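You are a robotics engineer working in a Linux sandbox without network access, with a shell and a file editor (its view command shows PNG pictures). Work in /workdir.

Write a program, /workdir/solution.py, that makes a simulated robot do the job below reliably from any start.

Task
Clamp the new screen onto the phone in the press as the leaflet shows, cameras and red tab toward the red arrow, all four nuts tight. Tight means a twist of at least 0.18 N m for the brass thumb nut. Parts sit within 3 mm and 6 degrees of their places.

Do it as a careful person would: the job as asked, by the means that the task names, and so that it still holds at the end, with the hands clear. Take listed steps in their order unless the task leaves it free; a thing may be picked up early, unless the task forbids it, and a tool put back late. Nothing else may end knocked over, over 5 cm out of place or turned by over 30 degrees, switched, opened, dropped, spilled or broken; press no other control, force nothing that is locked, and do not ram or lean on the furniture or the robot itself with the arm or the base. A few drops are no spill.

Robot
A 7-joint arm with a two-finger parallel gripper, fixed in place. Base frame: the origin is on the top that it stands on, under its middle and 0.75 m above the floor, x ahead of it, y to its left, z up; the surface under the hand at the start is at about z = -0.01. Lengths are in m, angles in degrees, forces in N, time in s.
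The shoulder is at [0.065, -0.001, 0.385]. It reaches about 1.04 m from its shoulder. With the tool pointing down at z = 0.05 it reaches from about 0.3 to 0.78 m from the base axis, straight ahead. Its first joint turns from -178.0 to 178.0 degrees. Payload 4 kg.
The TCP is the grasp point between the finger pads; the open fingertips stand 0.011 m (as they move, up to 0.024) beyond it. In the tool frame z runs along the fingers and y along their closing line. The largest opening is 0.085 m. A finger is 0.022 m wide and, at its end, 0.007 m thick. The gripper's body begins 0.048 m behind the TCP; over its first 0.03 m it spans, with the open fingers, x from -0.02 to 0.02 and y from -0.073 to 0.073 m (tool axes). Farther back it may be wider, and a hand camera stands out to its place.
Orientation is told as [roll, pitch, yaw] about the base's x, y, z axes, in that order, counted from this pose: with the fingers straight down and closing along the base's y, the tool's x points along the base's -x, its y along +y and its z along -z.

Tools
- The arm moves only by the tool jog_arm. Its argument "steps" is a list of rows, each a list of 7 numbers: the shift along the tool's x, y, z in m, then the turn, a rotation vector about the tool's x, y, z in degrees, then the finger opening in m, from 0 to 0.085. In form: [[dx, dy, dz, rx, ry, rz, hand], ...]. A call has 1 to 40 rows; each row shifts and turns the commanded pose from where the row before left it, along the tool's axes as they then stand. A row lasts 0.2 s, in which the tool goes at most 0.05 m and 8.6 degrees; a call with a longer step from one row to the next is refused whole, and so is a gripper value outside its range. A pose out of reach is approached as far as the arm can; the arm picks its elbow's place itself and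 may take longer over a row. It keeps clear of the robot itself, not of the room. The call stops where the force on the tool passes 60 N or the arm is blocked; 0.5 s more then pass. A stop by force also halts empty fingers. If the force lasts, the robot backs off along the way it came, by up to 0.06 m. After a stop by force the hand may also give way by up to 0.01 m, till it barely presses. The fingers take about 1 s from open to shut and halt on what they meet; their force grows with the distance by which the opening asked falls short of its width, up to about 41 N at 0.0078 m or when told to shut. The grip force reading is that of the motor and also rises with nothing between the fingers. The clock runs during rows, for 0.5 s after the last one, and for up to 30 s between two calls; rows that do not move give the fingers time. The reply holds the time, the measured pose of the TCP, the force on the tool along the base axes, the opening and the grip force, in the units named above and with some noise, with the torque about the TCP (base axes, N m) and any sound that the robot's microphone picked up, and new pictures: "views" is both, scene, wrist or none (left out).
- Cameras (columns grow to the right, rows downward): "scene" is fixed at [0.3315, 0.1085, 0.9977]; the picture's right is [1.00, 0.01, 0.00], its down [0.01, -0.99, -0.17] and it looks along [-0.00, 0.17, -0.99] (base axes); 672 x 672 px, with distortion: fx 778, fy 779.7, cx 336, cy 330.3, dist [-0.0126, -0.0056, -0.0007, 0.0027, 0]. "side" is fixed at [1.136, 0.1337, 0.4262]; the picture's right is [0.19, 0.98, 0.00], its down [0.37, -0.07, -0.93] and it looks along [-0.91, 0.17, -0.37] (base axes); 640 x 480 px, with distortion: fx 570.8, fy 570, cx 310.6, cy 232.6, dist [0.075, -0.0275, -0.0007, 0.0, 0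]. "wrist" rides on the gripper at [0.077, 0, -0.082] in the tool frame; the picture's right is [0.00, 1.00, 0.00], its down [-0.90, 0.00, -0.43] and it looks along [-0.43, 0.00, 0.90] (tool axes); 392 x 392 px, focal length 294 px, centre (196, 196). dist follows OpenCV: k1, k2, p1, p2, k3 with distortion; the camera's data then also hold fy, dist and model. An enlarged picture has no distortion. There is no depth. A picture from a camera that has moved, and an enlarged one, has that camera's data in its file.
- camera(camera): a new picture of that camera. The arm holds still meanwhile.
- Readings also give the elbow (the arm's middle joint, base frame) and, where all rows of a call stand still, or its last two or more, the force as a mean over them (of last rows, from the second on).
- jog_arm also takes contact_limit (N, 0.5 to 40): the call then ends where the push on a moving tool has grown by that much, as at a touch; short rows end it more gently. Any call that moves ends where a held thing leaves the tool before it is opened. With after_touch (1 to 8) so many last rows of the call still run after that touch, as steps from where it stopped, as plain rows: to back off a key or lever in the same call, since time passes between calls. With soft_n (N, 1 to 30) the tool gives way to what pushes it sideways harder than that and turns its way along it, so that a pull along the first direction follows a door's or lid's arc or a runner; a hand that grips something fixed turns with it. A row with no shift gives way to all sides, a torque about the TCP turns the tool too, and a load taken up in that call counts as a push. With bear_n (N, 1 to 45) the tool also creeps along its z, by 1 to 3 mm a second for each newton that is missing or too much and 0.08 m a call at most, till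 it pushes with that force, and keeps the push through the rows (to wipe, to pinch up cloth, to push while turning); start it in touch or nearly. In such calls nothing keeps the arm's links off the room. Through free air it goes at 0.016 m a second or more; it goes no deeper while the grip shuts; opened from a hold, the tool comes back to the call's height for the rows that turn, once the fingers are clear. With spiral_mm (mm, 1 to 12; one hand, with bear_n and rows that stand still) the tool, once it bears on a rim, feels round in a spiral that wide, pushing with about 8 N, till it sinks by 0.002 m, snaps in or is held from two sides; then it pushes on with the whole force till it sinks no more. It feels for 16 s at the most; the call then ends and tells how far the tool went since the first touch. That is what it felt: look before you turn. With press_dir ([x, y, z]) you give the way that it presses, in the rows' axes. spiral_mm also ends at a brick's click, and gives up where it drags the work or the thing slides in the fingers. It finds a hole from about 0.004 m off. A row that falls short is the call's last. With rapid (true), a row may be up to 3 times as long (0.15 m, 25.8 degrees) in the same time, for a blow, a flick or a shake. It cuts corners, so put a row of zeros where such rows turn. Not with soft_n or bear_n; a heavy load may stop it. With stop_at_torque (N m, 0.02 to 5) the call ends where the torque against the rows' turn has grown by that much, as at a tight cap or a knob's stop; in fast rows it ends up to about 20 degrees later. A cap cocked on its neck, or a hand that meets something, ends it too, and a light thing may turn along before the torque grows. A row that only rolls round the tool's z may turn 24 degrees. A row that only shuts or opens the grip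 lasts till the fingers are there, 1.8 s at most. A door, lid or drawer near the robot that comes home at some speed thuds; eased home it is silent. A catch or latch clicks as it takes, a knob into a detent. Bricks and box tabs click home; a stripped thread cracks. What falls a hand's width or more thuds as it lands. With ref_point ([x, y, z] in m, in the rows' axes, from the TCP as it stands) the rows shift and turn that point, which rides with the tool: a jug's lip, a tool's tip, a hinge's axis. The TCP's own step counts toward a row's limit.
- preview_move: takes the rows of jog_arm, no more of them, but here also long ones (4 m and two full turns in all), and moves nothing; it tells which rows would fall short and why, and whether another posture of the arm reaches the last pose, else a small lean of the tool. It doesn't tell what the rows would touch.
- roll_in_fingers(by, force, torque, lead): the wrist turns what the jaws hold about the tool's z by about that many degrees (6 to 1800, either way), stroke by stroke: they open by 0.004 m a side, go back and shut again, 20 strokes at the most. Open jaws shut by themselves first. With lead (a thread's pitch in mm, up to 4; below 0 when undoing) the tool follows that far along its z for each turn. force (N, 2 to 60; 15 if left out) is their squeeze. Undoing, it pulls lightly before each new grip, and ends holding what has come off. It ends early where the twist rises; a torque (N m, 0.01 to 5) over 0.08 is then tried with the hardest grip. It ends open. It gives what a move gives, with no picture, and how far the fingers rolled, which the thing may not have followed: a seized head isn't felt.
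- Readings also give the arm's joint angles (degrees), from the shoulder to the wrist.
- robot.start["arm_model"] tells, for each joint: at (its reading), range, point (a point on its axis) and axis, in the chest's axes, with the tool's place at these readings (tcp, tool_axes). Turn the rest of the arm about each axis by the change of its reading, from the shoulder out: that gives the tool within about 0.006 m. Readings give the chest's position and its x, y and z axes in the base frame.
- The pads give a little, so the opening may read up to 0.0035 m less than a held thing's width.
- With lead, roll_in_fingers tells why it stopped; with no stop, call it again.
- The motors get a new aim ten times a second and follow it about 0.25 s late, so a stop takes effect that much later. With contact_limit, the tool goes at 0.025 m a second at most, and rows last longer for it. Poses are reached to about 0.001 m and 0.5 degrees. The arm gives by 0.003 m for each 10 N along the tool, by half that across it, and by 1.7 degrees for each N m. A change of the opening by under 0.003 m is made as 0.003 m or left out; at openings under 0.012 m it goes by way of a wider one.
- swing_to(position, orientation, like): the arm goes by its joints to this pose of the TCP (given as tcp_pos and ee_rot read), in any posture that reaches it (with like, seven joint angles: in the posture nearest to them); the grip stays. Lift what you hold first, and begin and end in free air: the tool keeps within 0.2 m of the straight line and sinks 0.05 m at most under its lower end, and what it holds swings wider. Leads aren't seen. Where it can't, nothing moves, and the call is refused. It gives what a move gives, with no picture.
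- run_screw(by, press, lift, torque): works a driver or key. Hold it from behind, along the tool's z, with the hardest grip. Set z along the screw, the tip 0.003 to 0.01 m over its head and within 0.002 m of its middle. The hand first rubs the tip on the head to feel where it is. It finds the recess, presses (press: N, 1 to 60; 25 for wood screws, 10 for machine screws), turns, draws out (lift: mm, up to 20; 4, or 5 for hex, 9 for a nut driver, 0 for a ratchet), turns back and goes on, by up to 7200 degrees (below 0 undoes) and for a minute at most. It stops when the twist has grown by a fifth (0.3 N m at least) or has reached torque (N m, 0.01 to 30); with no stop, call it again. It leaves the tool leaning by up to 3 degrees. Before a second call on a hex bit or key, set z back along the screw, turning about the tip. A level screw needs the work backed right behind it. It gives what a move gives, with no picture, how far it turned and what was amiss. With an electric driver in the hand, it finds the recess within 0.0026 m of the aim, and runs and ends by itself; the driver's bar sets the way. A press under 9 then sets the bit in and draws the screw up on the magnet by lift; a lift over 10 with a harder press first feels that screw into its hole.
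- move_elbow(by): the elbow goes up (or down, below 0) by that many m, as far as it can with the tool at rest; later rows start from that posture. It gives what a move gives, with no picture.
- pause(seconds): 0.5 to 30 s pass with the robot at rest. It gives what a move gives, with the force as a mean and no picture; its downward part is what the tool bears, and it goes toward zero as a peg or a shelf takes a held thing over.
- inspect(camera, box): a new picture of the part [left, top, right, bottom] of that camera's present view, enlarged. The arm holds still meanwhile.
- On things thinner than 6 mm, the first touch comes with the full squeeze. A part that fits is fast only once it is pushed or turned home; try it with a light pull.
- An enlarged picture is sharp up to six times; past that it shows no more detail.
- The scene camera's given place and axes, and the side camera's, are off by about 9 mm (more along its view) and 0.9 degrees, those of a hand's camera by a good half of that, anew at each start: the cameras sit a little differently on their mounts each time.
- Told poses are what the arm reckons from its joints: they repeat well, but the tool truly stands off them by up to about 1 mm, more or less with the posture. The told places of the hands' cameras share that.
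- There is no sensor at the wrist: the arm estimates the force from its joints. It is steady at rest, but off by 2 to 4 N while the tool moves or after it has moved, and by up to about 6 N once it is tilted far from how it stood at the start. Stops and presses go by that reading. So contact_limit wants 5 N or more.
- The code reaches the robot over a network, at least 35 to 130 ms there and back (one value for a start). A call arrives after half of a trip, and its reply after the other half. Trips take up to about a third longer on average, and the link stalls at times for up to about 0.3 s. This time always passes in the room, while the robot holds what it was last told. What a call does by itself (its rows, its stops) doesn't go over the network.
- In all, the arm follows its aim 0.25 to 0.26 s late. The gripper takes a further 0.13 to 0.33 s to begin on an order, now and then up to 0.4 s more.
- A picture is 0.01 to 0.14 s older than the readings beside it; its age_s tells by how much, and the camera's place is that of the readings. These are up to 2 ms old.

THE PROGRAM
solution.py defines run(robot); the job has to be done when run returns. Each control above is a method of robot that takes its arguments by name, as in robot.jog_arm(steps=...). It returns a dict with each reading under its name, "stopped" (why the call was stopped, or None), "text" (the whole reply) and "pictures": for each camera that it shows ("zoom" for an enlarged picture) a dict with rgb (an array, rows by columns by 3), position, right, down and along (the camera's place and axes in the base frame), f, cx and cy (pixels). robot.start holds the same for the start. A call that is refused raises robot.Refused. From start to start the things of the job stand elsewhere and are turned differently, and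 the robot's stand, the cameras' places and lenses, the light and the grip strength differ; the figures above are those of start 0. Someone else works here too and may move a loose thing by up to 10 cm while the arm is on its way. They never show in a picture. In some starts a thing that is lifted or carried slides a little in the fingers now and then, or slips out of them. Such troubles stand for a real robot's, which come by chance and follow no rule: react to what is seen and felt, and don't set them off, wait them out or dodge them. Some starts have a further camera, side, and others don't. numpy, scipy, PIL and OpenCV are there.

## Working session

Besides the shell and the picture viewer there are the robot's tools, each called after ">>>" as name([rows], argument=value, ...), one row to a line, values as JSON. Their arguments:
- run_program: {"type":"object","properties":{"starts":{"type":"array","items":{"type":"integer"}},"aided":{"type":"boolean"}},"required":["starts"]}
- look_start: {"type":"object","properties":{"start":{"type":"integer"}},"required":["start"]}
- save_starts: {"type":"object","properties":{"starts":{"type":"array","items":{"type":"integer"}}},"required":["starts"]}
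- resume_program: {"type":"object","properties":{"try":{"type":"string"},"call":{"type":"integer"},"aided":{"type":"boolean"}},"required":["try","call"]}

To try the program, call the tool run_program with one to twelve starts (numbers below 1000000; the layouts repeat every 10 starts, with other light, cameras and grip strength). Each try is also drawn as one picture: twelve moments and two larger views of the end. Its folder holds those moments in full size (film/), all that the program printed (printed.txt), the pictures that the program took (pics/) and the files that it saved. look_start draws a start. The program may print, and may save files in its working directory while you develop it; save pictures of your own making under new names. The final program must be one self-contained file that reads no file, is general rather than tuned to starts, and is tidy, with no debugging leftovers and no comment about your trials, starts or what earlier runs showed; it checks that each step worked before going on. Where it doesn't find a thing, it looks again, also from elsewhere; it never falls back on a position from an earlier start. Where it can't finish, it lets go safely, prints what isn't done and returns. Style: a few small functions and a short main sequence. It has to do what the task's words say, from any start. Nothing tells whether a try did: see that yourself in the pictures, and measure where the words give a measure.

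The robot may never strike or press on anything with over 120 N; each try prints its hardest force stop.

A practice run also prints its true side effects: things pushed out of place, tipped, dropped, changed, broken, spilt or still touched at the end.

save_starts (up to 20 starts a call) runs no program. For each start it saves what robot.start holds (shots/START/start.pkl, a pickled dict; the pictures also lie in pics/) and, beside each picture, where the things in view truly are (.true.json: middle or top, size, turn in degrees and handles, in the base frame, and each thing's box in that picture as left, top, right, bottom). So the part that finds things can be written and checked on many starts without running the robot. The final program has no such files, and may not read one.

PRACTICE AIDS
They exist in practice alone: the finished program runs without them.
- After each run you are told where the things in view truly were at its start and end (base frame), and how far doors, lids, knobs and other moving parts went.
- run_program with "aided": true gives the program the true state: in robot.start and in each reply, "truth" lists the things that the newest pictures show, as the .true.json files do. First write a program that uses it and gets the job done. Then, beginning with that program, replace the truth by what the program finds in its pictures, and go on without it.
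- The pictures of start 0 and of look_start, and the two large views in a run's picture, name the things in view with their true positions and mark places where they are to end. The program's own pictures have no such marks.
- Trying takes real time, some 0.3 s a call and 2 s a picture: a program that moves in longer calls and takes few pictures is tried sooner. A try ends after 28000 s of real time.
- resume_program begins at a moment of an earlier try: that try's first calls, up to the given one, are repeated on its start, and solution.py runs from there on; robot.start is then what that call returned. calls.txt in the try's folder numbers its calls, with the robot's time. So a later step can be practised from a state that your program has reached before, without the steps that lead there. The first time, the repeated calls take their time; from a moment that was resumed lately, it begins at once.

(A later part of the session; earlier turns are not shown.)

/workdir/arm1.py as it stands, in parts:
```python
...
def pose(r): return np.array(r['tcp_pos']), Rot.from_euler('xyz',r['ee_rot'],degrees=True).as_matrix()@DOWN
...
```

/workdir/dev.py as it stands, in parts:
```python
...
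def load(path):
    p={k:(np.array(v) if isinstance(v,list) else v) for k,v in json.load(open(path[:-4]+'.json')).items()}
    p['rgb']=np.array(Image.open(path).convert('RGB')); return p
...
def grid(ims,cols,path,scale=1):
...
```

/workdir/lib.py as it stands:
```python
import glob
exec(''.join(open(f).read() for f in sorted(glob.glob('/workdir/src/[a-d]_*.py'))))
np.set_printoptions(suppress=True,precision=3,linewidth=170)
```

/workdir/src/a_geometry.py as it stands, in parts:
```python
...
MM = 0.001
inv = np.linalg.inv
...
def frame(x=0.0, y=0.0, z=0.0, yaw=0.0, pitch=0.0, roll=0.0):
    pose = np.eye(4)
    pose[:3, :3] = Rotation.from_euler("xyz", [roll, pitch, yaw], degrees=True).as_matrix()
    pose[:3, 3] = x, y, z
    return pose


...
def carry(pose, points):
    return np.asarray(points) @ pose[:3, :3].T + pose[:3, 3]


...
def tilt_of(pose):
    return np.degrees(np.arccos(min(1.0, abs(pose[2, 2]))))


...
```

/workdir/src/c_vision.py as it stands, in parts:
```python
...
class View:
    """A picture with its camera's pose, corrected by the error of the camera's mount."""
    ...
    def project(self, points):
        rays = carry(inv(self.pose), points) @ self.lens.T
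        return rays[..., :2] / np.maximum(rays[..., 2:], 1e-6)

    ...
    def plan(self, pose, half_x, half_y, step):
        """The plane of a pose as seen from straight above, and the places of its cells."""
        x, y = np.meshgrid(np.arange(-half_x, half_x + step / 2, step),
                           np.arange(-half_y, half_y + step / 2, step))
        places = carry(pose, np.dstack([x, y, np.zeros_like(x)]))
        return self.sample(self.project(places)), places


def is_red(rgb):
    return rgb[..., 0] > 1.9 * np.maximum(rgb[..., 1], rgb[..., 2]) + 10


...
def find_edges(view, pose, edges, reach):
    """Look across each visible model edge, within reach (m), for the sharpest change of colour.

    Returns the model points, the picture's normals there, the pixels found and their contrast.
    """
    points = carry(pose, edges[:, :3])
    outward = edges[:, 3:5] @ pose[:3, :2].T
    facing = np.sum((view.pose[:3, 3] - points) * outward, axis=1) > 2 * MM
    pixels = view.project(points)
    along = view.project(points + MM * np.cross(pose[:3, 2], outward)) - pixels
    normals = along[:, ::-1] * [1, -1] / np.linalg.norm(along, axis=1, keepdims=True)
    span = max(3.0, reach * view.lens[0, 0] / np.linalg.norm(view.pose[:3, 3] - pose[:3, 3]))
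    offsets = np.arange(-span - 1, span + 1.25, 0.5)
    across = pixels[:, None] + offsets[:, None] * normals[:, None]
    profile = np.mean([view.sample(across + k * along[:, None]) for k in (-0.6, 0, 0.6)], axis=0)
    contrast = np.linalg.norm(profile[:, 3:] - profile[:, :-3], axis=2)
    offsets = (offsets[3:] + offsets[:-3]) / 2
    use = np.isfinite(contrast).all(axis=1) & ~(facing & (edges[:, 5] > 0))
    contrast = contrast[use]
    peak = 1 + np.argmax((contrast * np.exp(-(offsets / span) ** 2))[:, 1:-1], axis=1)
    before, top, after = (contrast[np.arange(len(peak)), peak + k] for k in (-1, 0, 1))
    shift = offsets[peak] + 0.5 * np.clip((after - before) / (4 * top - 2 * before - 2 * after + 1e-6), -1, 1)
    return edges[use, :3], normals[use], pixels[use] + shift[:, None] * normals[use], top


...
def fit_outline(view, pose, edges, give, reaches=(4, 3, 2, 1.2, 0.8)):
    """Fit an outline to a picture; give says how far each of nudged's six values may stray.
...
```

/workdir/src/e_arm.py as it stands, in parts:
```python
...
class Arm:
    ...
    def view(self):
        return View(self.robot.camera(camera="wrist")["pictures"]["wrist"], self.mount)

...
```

View /workdir/v/fits.png

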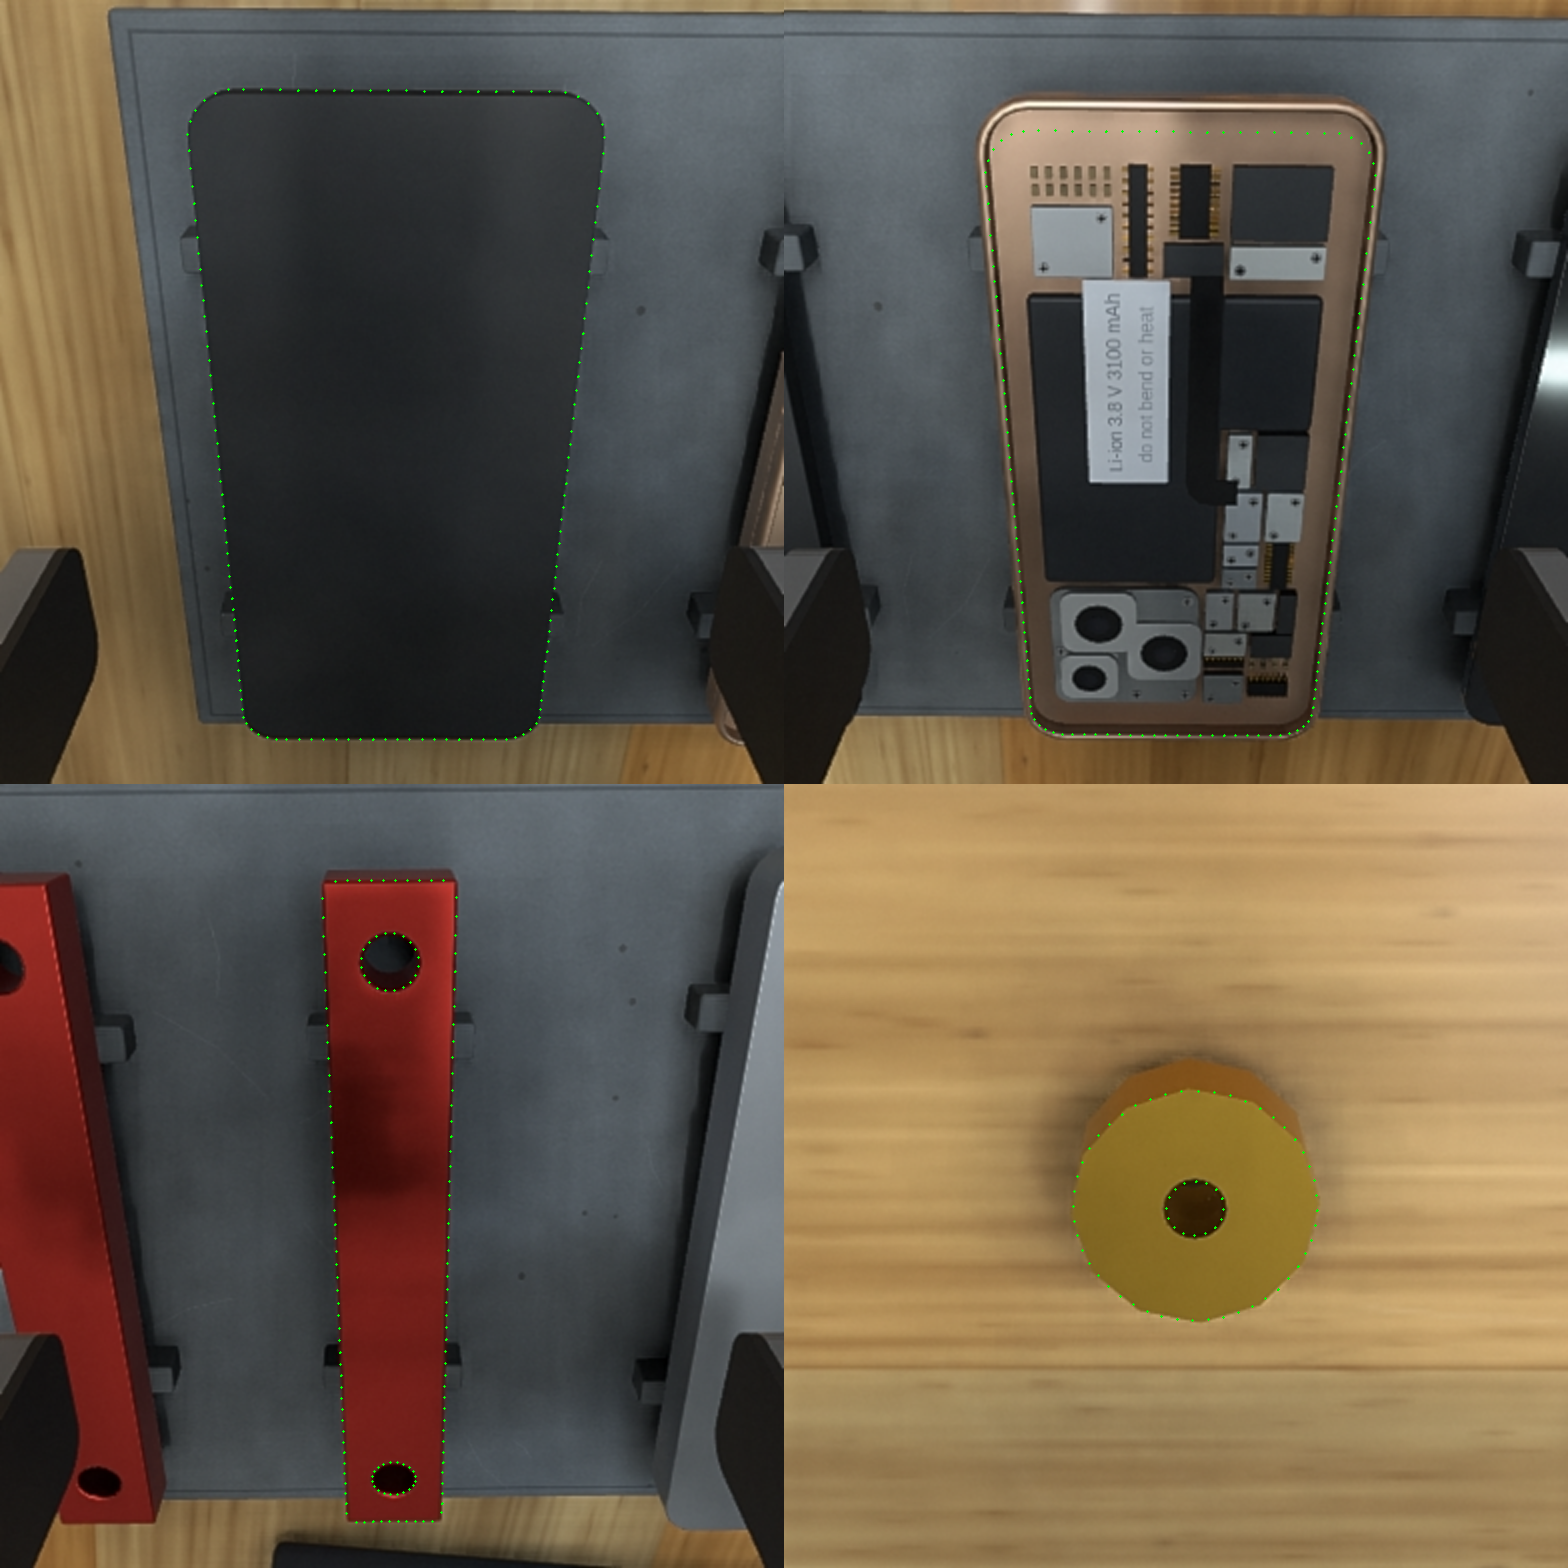

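```bash
cd /workdir; cat > src/b_models.py <<'E'


# ---------------------------------------------------------------- shapes of the things
# An outline is a table of edge points: x, y, z, the outward normal, and the height of the wall
# below. A wall that faces the camera is seen by its foot, or left out if its height is UNCLEAR.

UNCLEAR = np.nan


def line(start, end, z=0.0, wall=UNCLEAR, spacing=2.5):
    """Edge points between two corners, taken anticlockwise; sizes in mm."""
    start, end = np.array(start, float), np.array(end, float)
    length = np.hypot(*(end - start))
    dx, dy = (end - start) / length
    count = max(2, round(length / spacing))
    return np.array([[*(start + (end - start) * (k + 0.5) / count) * MM, z * MM, dy, -dx, wall * MM]
                     for k in range(count)])


def arc(x, y, radius, count, z=0.0, wall=0.0, span=360):
    angles = np.radians((np.arange(count) + 0.5) * span / count)
    return np.array([[(x + radius * c) * MM, (y + radius * s) * MM, z * MM, c, s, wall * MM]
                     for c, s in zip(np.cos(angles), np.sin(angles))])


def mirrored(*edges):
    """A whole outline from its quarter."""
    quarter = np.vstack(edges)
    return np.vstack([quarter * [sx, sy, 1, sx, sy, 1] for sx in (1, -1) for sy in (1, -1)])


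def slab_edges(thickness, bevel):
    z, wall = -bevel, thickness - 2 * bevel
    return mirrored(line((62, 0), (62, 22), z, wall, 1.5), arc(55, 22, 7, 4, z, wall, span=90),
                    line((55, 29), (0, 29), z, wall))


PRESS_EDGES = np.vstack([
    mirrored(line((89.7, 0), (89.7, 58), -1.7, spacing=5), line((84, 63.7), (0, 63.7), -1.7, spacing=5),
             line((67.5, 17), (67.5, 33), 25.9), line((66, 34.5), (50, 34.5), 25.9),
             arc(81, 55, 4, 8, 2.3, UNCLEAR)),
    line((-71.9, -10), (-71.9, 10), wall=0), line((-73, 11.3), (-85, 1), wall=0),
    line((-85, -1), (-73, -11.3), wall=0)])
BAR_EDGES = mirrored(line((59, 0), (59, 8), wall=10, spacing=1), line((58, 9), (0, 9), wall=10),
                     arc(48, 0, 4.1, 10, span=180))
NUT_EDGES = np.vstack([arc(0, 0, 12.8, 48), arc(0, 0, 3.2, 16)])
E
python3 - <<'E'
import re
s=open('/workdir/src/c_vision.py').read()
s=s.replace('''    points = carry(pose, edges[:, :3])
    outward = edges[:, 3:5] @ pose[:3, :2].T
    facing = np.sum((view.pose[:3, 3] - points) * outward, axis=1) > 2 * MM
    pixels = view.project(points)
''','''    facing = np.sum((carry(inv(pose), view.pose[:3, 3])[:2] - edges[:, :2]) * edges[:, 3:5], axis=1) > 0
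    model = edges[:, :3] - np.outer(np.where(facing, edges[:, 5], 0), [0, 0, 1])
    clear = np.isfinite(model[:, 2])
    model, outward = model[clear], edges[clear, 3:5] @ pose[:3, :2].T
    points = carry(pose, model)
    pixels = view.project(points)
''')
s=s.replace("use = np.isfinite(contrast).all(axis=1) & ~(facing & (edges[:, 5] > 0))","use = np.isfinite(contrast).all(axis=1)")
s=s.replace("return edges[use, :3], normals[use]","return model[use], normals[use]")
open('/workdir/src/c_vision.py','w').write(s)
E
cat > t4.py <<'E'
from lib import *
from dev import *
import time,pickle,collections,sys
rows=collections.defaultdict(list);ims=[]
TH=dict(cushion=5,phone=7,screen=3,pad=6,plate=10)
for s in (0,1,3,5,6,17,8,9):
    d=pickle.load(open(f'runs/009_start{s}/data.pkl','rb'))
    for v in d['views']:
        t=v['thing']
        if not t: continue
        n=t['name'].split()[-1]
        for var in ((0,1,2,3) if n=='phone' else (0,1) if n in TH else (0,)):
            bev=(1.5 if var!=3 else 2.5) if n=='phone' else 0.7*var
            E=NUT_EDGES if n=='nut' else BAR_EDGES if n=='bar' else slab_edges(TH[n],bev)
            V=View(v['pic'],d['mount'])
            top=frame(*t['centre'][:2],t['foot_top_z'][1],t['yaw'])
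            if n=='phone' and var in(1,3):
                k=int(0.002*V.lens[0,0]/np.linalg.norm(V.pose[:3,3]-top[:3,3]))|1
                V.rgb=cv2.morphologyEx(V.rgb,cv2.MORPH_CLOSE,np.ones((k,k)))
            if n=='phone' and var==2:
                V.rgb=600*V.rgb/(V.rgb.sum(2,keepdims=True)+30)
            give=[5,5,3,.01,.01,.01] if n=='nut' else [5,5,3,3,1,1]
            p,sh=fit_outline(V,top,E,give,reaches=(4,3,2,1.2,.8))
            e=inv(top)@p
            rows[n,var,v['tag']].append([*e[:3,3]*1e3,tilt_of(e),sh])
for k,r in sorted(rows.items()):
    r=np.array(r);print(k,'mean',r.mean(0).round(2),'sd',r.std(0).round(2),'minshare',r[:,4].min().round(2))
E
python3 t4.py
```

```text
('bar', 0, 'look') mean [-1.45 -0.01 -6.42  3.64  0.95] sd [0.74 0.68 1.01 0.53 0.02] minshare 0.89
('bar', 0, 'near') mean [-2.02 -0.2  -3.38  1.01  0.91] sd [0.8  0.59 1.11 0.55 0.04] minshare 0.85
('cushion', 0, 'look') mean [0.1  0.04 0.28 1.33 0.96] sd [0.61 0.39 0.68 0.79 0.04] minshare 0.91
('cushion', 0, 'near') mean [-0.29 -0.03 -0.57  0.15  0.97] sd [0.51 0.37 0.21 0.09 0.01] minshare 0.96
('cushion', 1, 'look') mean [0.18 0.04 1.   1.32 0.96] sd [0.59 0.39 0.68 0.82 0.04] minshare 0.91
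('cushion', 1, 'near') mean [-0.14 -0.03  0.16  0.13  0.99] sd [0.48 0.36 0.21 0.08 0.01] minshare 0.98
('nut', 0, 'look') mean [ 0.08  0.01 -1.18  0.    0.99] sd [0.8  0.89 0.45 0.   0.03] minshare 0.83
('pad', 0, 'look') mean [-0.54 -0.2  -0.61  0.91  0.96] sd [0.92 0.47 0.71 0.52 0.01] minshare 0.94
('pad', 0, 'near') mean [-1.15 -0.26 -0.81  0.37  0.98] sd [0.72 0.5  0.64 0.1  0.  ] minshare 0.98
('pad', 1, 'look') mean [-0.44 -0.19  0.16  1.02  0.95] sd [0.89 0.47 0.63 0.53 0.02] minshare 0.91
('pad', 1, 'near') mean [-0.97 -0.26 -0.08  0.28  0.98] sd [0.68 0.5  0.64 0.08 0.  ] minshare 0.98
('phone', 0, 'look') mean [-1.2  -0.04 -4.65  1.5   0.97] sd [0.97 0.52 1.86 0.85 0.03] minshare 0.91
('phone', 0, 'near') mean [-2.1  -0.1  -4.3   1.63  0.92] sd [1.13 0.48 0.73 0.29 0.05] minshare 0.87
('phone', 1, 'look') mean [-1.04 -0.19 -3.11  0.92  0.99] sd [0.82 0.4  0.68 0.3  0.01] minshare 0.95
('phone', 1, 'near') mean [-1.44 -0.21 -1.92  0.37  0.98] sd [0.96 0.41 0.52 0.24 0.02] minshare 0.94
('phone', 2, 'look') mean [-0.31  0.13 -1.93  1.53  0.91] sd [1.21 0.54 2.9  1.12 0.06] minshare 0.81
('phone', 2, 'near') mean [-1.6   0.31 -3.32  1.82  0.89] sd [1.42 0.62 1.82 0.65 0.05] minshare 0.79
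('phone', 3, 'look') mean [-0.91 -0.19 -2.07  0.99  0.99] sd [0.79 0.39 0.67 0.32 0.02] minshare 0.95
('phone', 3, 'near') mean [-1.2  -0.19 -0.86  0.43  0.97] sd [0.91 0.4  0.53 0.25 0.02] minshare 0.93
('plate', 0, 'look') mean [-1.21 -0.06 -2.2   0.42  0.97] sd [0.75 0.49 0.67 0.25 0.  ] minshare 0.97
('plate', 0, 'near') mean [-1.68 -0.17 -1.43  0.38  0.97] sd [0.74 0.4  0.6  0.15 0.  ] minshare 0.96
('plate', 1, 'look') mean [-1.09 -0.06 -1.46  0.36  0.97] sd [0.73 0.49 0.67 0.2  0.  ] minshare 0.97
('plate', 1, 'near') mean [-1.5  -0.17 -0.69  0.3   0.97] sd [0.7  0.4  0.6  0.13 0.  ] minshare 0.96
('screen', 0, 'look') mean [-0.67 -0.13 -1.59  0.5   0.97] sd [0.54 0.24 0.2  0.23 0.02] minshare 0.94
('screen', 1, 'look') mean [-0.58 -0.13 -0.87  0.45  0.96] sd [0.52 0.24 0.19 0.19 0.02] minshare 0.94
```

```bash
cd /workdir; cat > t5.py <<'E'
from lib import *
from dev import *
import time,pickle,collections,sys
ims=[]
TH=dict(cushion=5,phone=7,screen=3,pad=6,plate=10)
d=pickle.load(open(f'runs/009_start1/data.pkl','rb'))
for name,tag in (('plate','near'),('bar','near'),('bar','look'),('phone','near'),('pad','near'),('screen','look')):
    v=[v for v in d['views'] if v['tag']==tag and v['thing']['name'].endswith(name)][0]
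    t=v['thing'];n=name
    E=BAR_EDGES if n=='bar' else slab_edges(TH[n],2.5 if n=='phone' else 0.7)
    V=View(v['pic'],d['mount'])
    top=frame(*t['centre'][:2],t['foot_top_z'][1],t['yaw'])
    raw=V.rgb
    if n=='phone':
        k=int(0.002*V.lens[0,0]/np.linalg.norm(V.pose[:3,3]-top[:3,3]))|1
        V.rgb=cv2.morphologyEx(V.rgb,cv2.MORPH_CLOSE,np.ones((k,k)))
    p,sh=fit_outline(V,top,E,[5,5,3,3,1,1])
    print(n,tag,((inv(top)@p)[:3,3]*1e3).round(1),carry(inv(p),V.pose[:3,3]))
    pts=find_edges(V,p,E,0.001)[0]
    Z=5
    im=cv2.resize(np.uint8(raw.clip(0,255)),None,fx=Z,fy=Z,interpolation=cv2.INTER_CUBIC)
    for q in V.project(carry(p,pts)): cv2.circle(im,tuple(np.int32(((q+.5)*Z-.5)*8)),10,(0,255,0),-1,shift=3)
    for q in V.project(carry(top,pts)): cv2.circle(im,tuple(np.int32(((q+.5)*Z-.5)*8)),10,(255,255,0),-1,shift=3)
    w=0.004 if n=='bar' else 0.022
    two=[]
    for sx in (1,-1):
        c=np.int32(V.project(carry(p,[[sx*0.056,w,0]]))[0]*Z)
        two.append(cv2.getRectSubPix(im,(260,260),(float(c[0]),float(c[1]))))
    ims.append(np.vstack(two))
grid(ims,6,'v/fits.png')
E
python3 t5.py
```

```text
plate near [-2.4 -0.2 -1.4] [ 0.081 -0.001  0.119]
bar near [-3.6 -0.6 -4.8] [0.08  0.001 0.123]
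bar look [-2.2 -0.5 -7.9] [0.066 0.    0.219]
phone near [-2.4 -0.4 -0.7] [ 0.08  -0.002  0.119]
pad near [-1.2 -0.4 -0.8] [ 0.08  -0.002  0.119]
screen look [-1.  -0.1 -1.2] [0.08  0.    0.215]
```

View /workdir/v/fits.png

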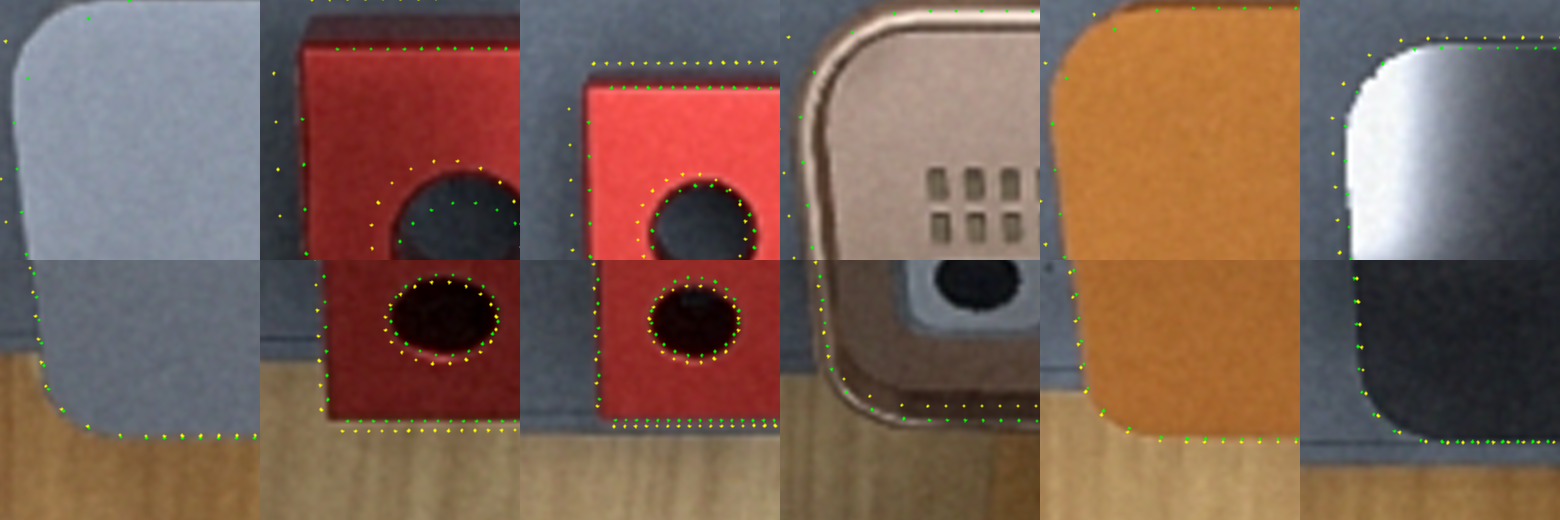

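```bash
cd /workdir; cat > t6.py <<'E'
from lib import *
from dev import *
import time,pickle,collections,sys
rows=collections.defaultdict(list)
for s in (0,1,3,5,6,17,8,9):
    d=pickle.load(open(f'runs/009_start{s}/data.pkl','rb'))
    things=[v['thing'] for v in d['views'] if v['tag']=='look']
    S=[v for v in d['views'] if v['tag']=='survey']
    for t in things:
        n=t['name'].split()[-1]
        top=frame(*t['centre'][:2],t['foot_top_z'][1],t['yaw'])
        px=(inv(d['press'])@top)[:2,3]
        own=[v for v in d['views'] if v['thing'] is t]
        sv=[S[1 if px[1]<0 else 2]] if n=='nut' else [S[0 if px[0]>0 else 3]]
        for v in own+sv:
            V=View(v['pic'],d['mount'])
            h=np.array(t['size'][:2])/2
            f=V.plan(top,*(h-0.004 if n!='nut' else (0.008,0.008)),MM)[0]
            if not np.isfinite(f).all(): continue
            r,g,b=np.median(f,axis=(0,1))
            L=f.mean(2)
            busy=np.mean(np.hypot(*np.gradient(cv2.GaussianBlur(np.log(L+20),(0,0),1.5)))>0.04)
            ring=V.plan(top,*(h+0.008),MM)[0]
            ring=np.nanmedian(np.concatenate([ring[:4].reshape(-1,3),ring[-4:].reshape(-1,3)]),axis=0)
            rows[n].append([(r+g+b)/3,g/r,b/g,busy,(r+g+b)/ring.sum(),ring[1]/ring[0],ring[2]/ring[1],is_red(f[15:35,:22]).mean() if n not in('nut','bar') else 0])
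print('lum g/r b/g busy lum/ring ring_g/r ring_b/g tab')
for k,r in sorted(rows.items()):
    r=np.array(r);print(k,len(r),' '.join(f'{a:.2f}..{b:.2f}' for a,b in zip(r.min(0),r.max(0))))
E
python3 t6.py
```

```text
lum g/r b/g busy lum/ring ring_g/r ring_b/g tab
bar 48 25.48..136.40 0.22..0.36 0.73..0.94 0.14..0.34 0.58..1.24 1.03..1.19 0.98..1.13 0.00..0.00
cushion 24 28.95..63.56 1.01..1.19 1.03..1.12 0.00..0.02 0.44..0.63 1.00..1.18 0.89..1.11 0.00..0.00
nut 64 55.37..201.56 0.75..1.01 0.28..0.53 0.29..0.46 0.55..1.38 0.71..0.90 0.59..0.97 0.00..0.00
pad 24 75.01..129.44 0.59..0.67 0.41..0.47 0.00..0.00 1.09..1.22 0.98..1.17 0.80..1.11 0.00..0.00
phone 24 54.54..120.79 0.82..1.00 0.84..0.96 0.49..0.63 0.78..1.39 1.02..1.17 0.97..1.12 0.00..0.00
plate 24 86.87..190.54 1.02..1.13 1.03..1.10 0.00..0.04 1.22..1.92 1.03..1.16 1.02..1.11 0.00..0.00
screen 16 23.35..40.53 1.02..1.19 1.06..1.15 0.16..0.35 0.32..0.41 1.04..1.17 0.98..1.11 0.15..0.51
```

```bash
cd /workdir; cat > t7.py <<'E'
from lib import *
from dev import *
import pickle
ims=[]
for s,name in ((1,'phone'),(6,'phone'),(1,'screen'),(9,'screen')):
    d=pickle.load(open(f'runs/009_start{s}/data.pkl','rb'))
    v=[v for v in d['views'] if v['tag']=='look' and v['thing']['name'].endswith(name)][0]
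    t=v['thing'];V=View(v['pic'],d['mount'])
    top=frame(*t['centre'][:2],t['foot_top_z'][1],t['yaw'])
    p,sh=fit_outline(V,top,slab_edges(0,2.5 if name=='phone' else .7),[5,5,.3,3,.1,.1])
    im=np.uint8(np.nan_to_num(V.plan(p@frame(z=-0.002*(name=='phone')),0.07,0.035,MM/5)[0]).clip(0,255)).copy()
    for k in range(-70,71,10): cv2.line(im,(350+5*k,0),(350+5*k,8),(0,255,0)); 
    for k in range(-30,31,10): cv2.line(im,(0,175+5*k),(8,175+5*k),(0,255,0)); 
    ims.append(im)
grid(ims,2,'v/fits.png')
E
python3 t7.py
```

```text
(no output)
```

View /workdir/v/fits.png

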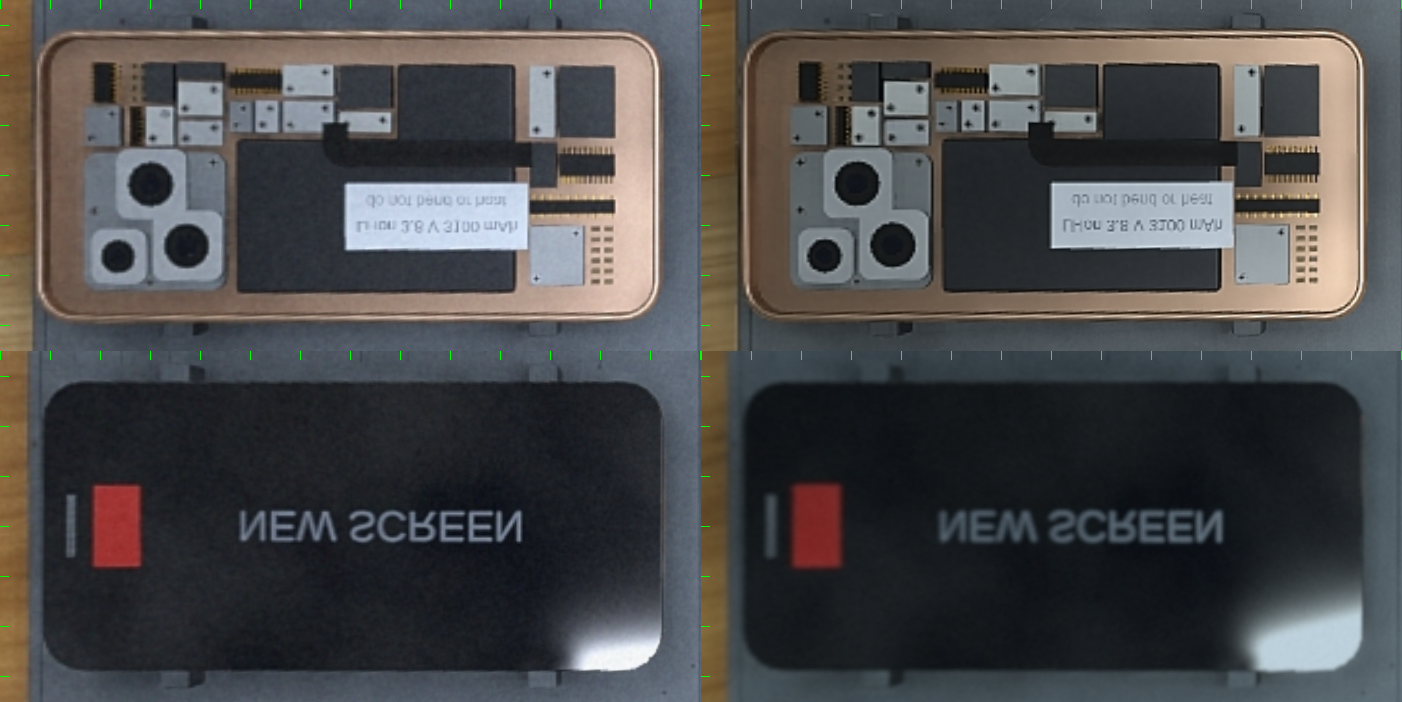

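```bash
cd /workdir; ls v | tr '\n' ' '; echo; grep -h -i -E "roll|stroke" runs/008_start0/printed.txt | cut -c1-330 | head -14; cat > t8.py <<'E'
from lib import *
from dev import *
import pickle
d=pickle.load(open(f'runs/009_start3/data.pkl','rb'))
p=load('start0/pics/000_side.png')
print(glob.glob('runs/00[23]_start0/pics/*zoom.png')[:12])
E
python3 t8.py
```

```text
a.png b.png c.png fits.png looks.png scenes0.png scenes1.png survey_a.png survey_b.png 
roll 0.3 [0.3826 0.3028 0.0737]  F [0.4, 0.0, 0.1] T [-0.22, -0.01, 0.13] w 0.0372 0.1 t 649.3 the twist at the wrist rose to the torque asked for {'mean force': [0.33, -0.13, 0.22], 'fingers rolled': 184.0, 'strokes': 3}
roll 0.4 [0.3823 0.303  0.0736]  F [1.0, 0.9, 0.3] T [-0.37, 0.02, -0.03] w 0.0363 0.0 t 661.7 the twist at the wrist rose to the torque asked for {'mean force': [1.0, 0.8, 0.32], 'fingers rolled': 1.0, 'strokes': 2}
roll 0.5 [0.3823 0.302  0.074 ]  F [0.1, -1.4, -1.1] T [0.08, -0.02, 0.02] w 0.0363 0.0 t 687.6 the twist at the wrist rose to the torque asked for {'mean force': [0.05, -1.51, -1.23], 'fingers rolled': 90.0, 'strokes': 4}
roll 0.7 [0.3822 0.3024 0.0738]  F [1.0, 0.1, -0.8] T [-0.18, 0.3, -0.12] w 0.0369 0.1 t 729.6 the twist at the wrist rose to the torque asked for {'mean force': [0.95, 0.13, -0.88], 'fingers rolled': 230.0, 'strokes': 5}
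roll 1.0 [0.383  0.3024 0.0741]  F [1.5, -0.1, -0.3] T [-0.34, 0.12, 0.02] w 0.0384 0.0 t 767.6  {'mean force': [1.06, -0.12, -0.41], 'fingers rolled': 360.0, 'strokes': 4}
['runs/002_start0/pics/004_zoom.png', 'runs/002_start0/pics/008_zoom.png', 'runs/002_start0/pics/005_zoom.png', 'runs/002_start0/pics/007_zoom.png', 'runs/002_start0/pics/009_zoom.png', 'runs/002_start0/pics/001_zoom.png', 'runs/002_start0/pics/006_zoom.png', 'runs/002_start0/pics/003_zoom.png', 'runs/002_start0/pics/002_zoom.png', 'runs/003_start0/pics/005_zoom.png', 'runs/003_start0/pics/029_zoom.png', 'runs/003_start0/pics/020_zoom.png']
```

```bash
cd /workdir; cat > t8.py <<'E'
from lib import *
from dev import *
import pickle
fs=sorted(glob.glob('runs/003_start0/pics/*zoom.png'))
# choose pictures with most white paper
sc=[(np.mean((lambda a:(a.min(2)>150)&(np.ptp(a,axis=2)<25))(load(f)['rgb'])),f) for f in fs]
sc.sort(reverse=True)
fs=sorted(f for s,f in sc[:8]);print(fs)
grid([load(f)['rgb'] for f in fs],4,'v/a.png',0.9)
E
python3 t8.py
```

```text
['runs/003_start0/pics/005_zoom.png', 'runs/003_start0/pics/010_zoom.png', 'runs/003_start0/pics/015_zoom.png', 'runs/003_start0/pics/020_zoom.png', 'runs/003_start0/pics/025_zoom.png', 'runs/003_start0/pics/029_zoom.png', 'runs/003_start0/pics/034_zoom.png', 'runs/003_start0/pics/038_zoom.png']
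```

View /workdir/v/a.png

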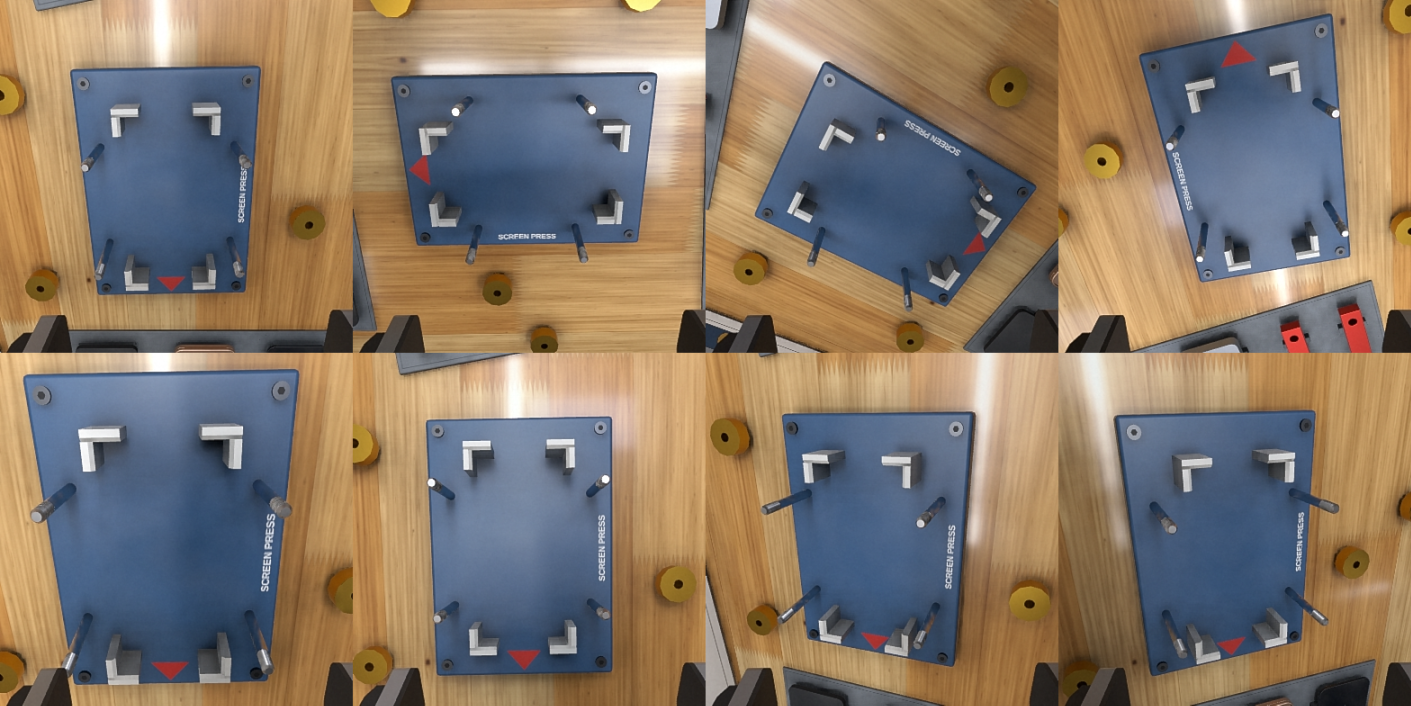

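```bash
cd /workdir; python3 -c "
from dev import *;import glob
fs=sorted(glob.glob('runs/002_start0/pics/*zoom.png'))
grid([cv2.resize(load(f)['rgb'],(400,400)) for f in fs],3,'v/a.png')"
```

```text
(no output)
```

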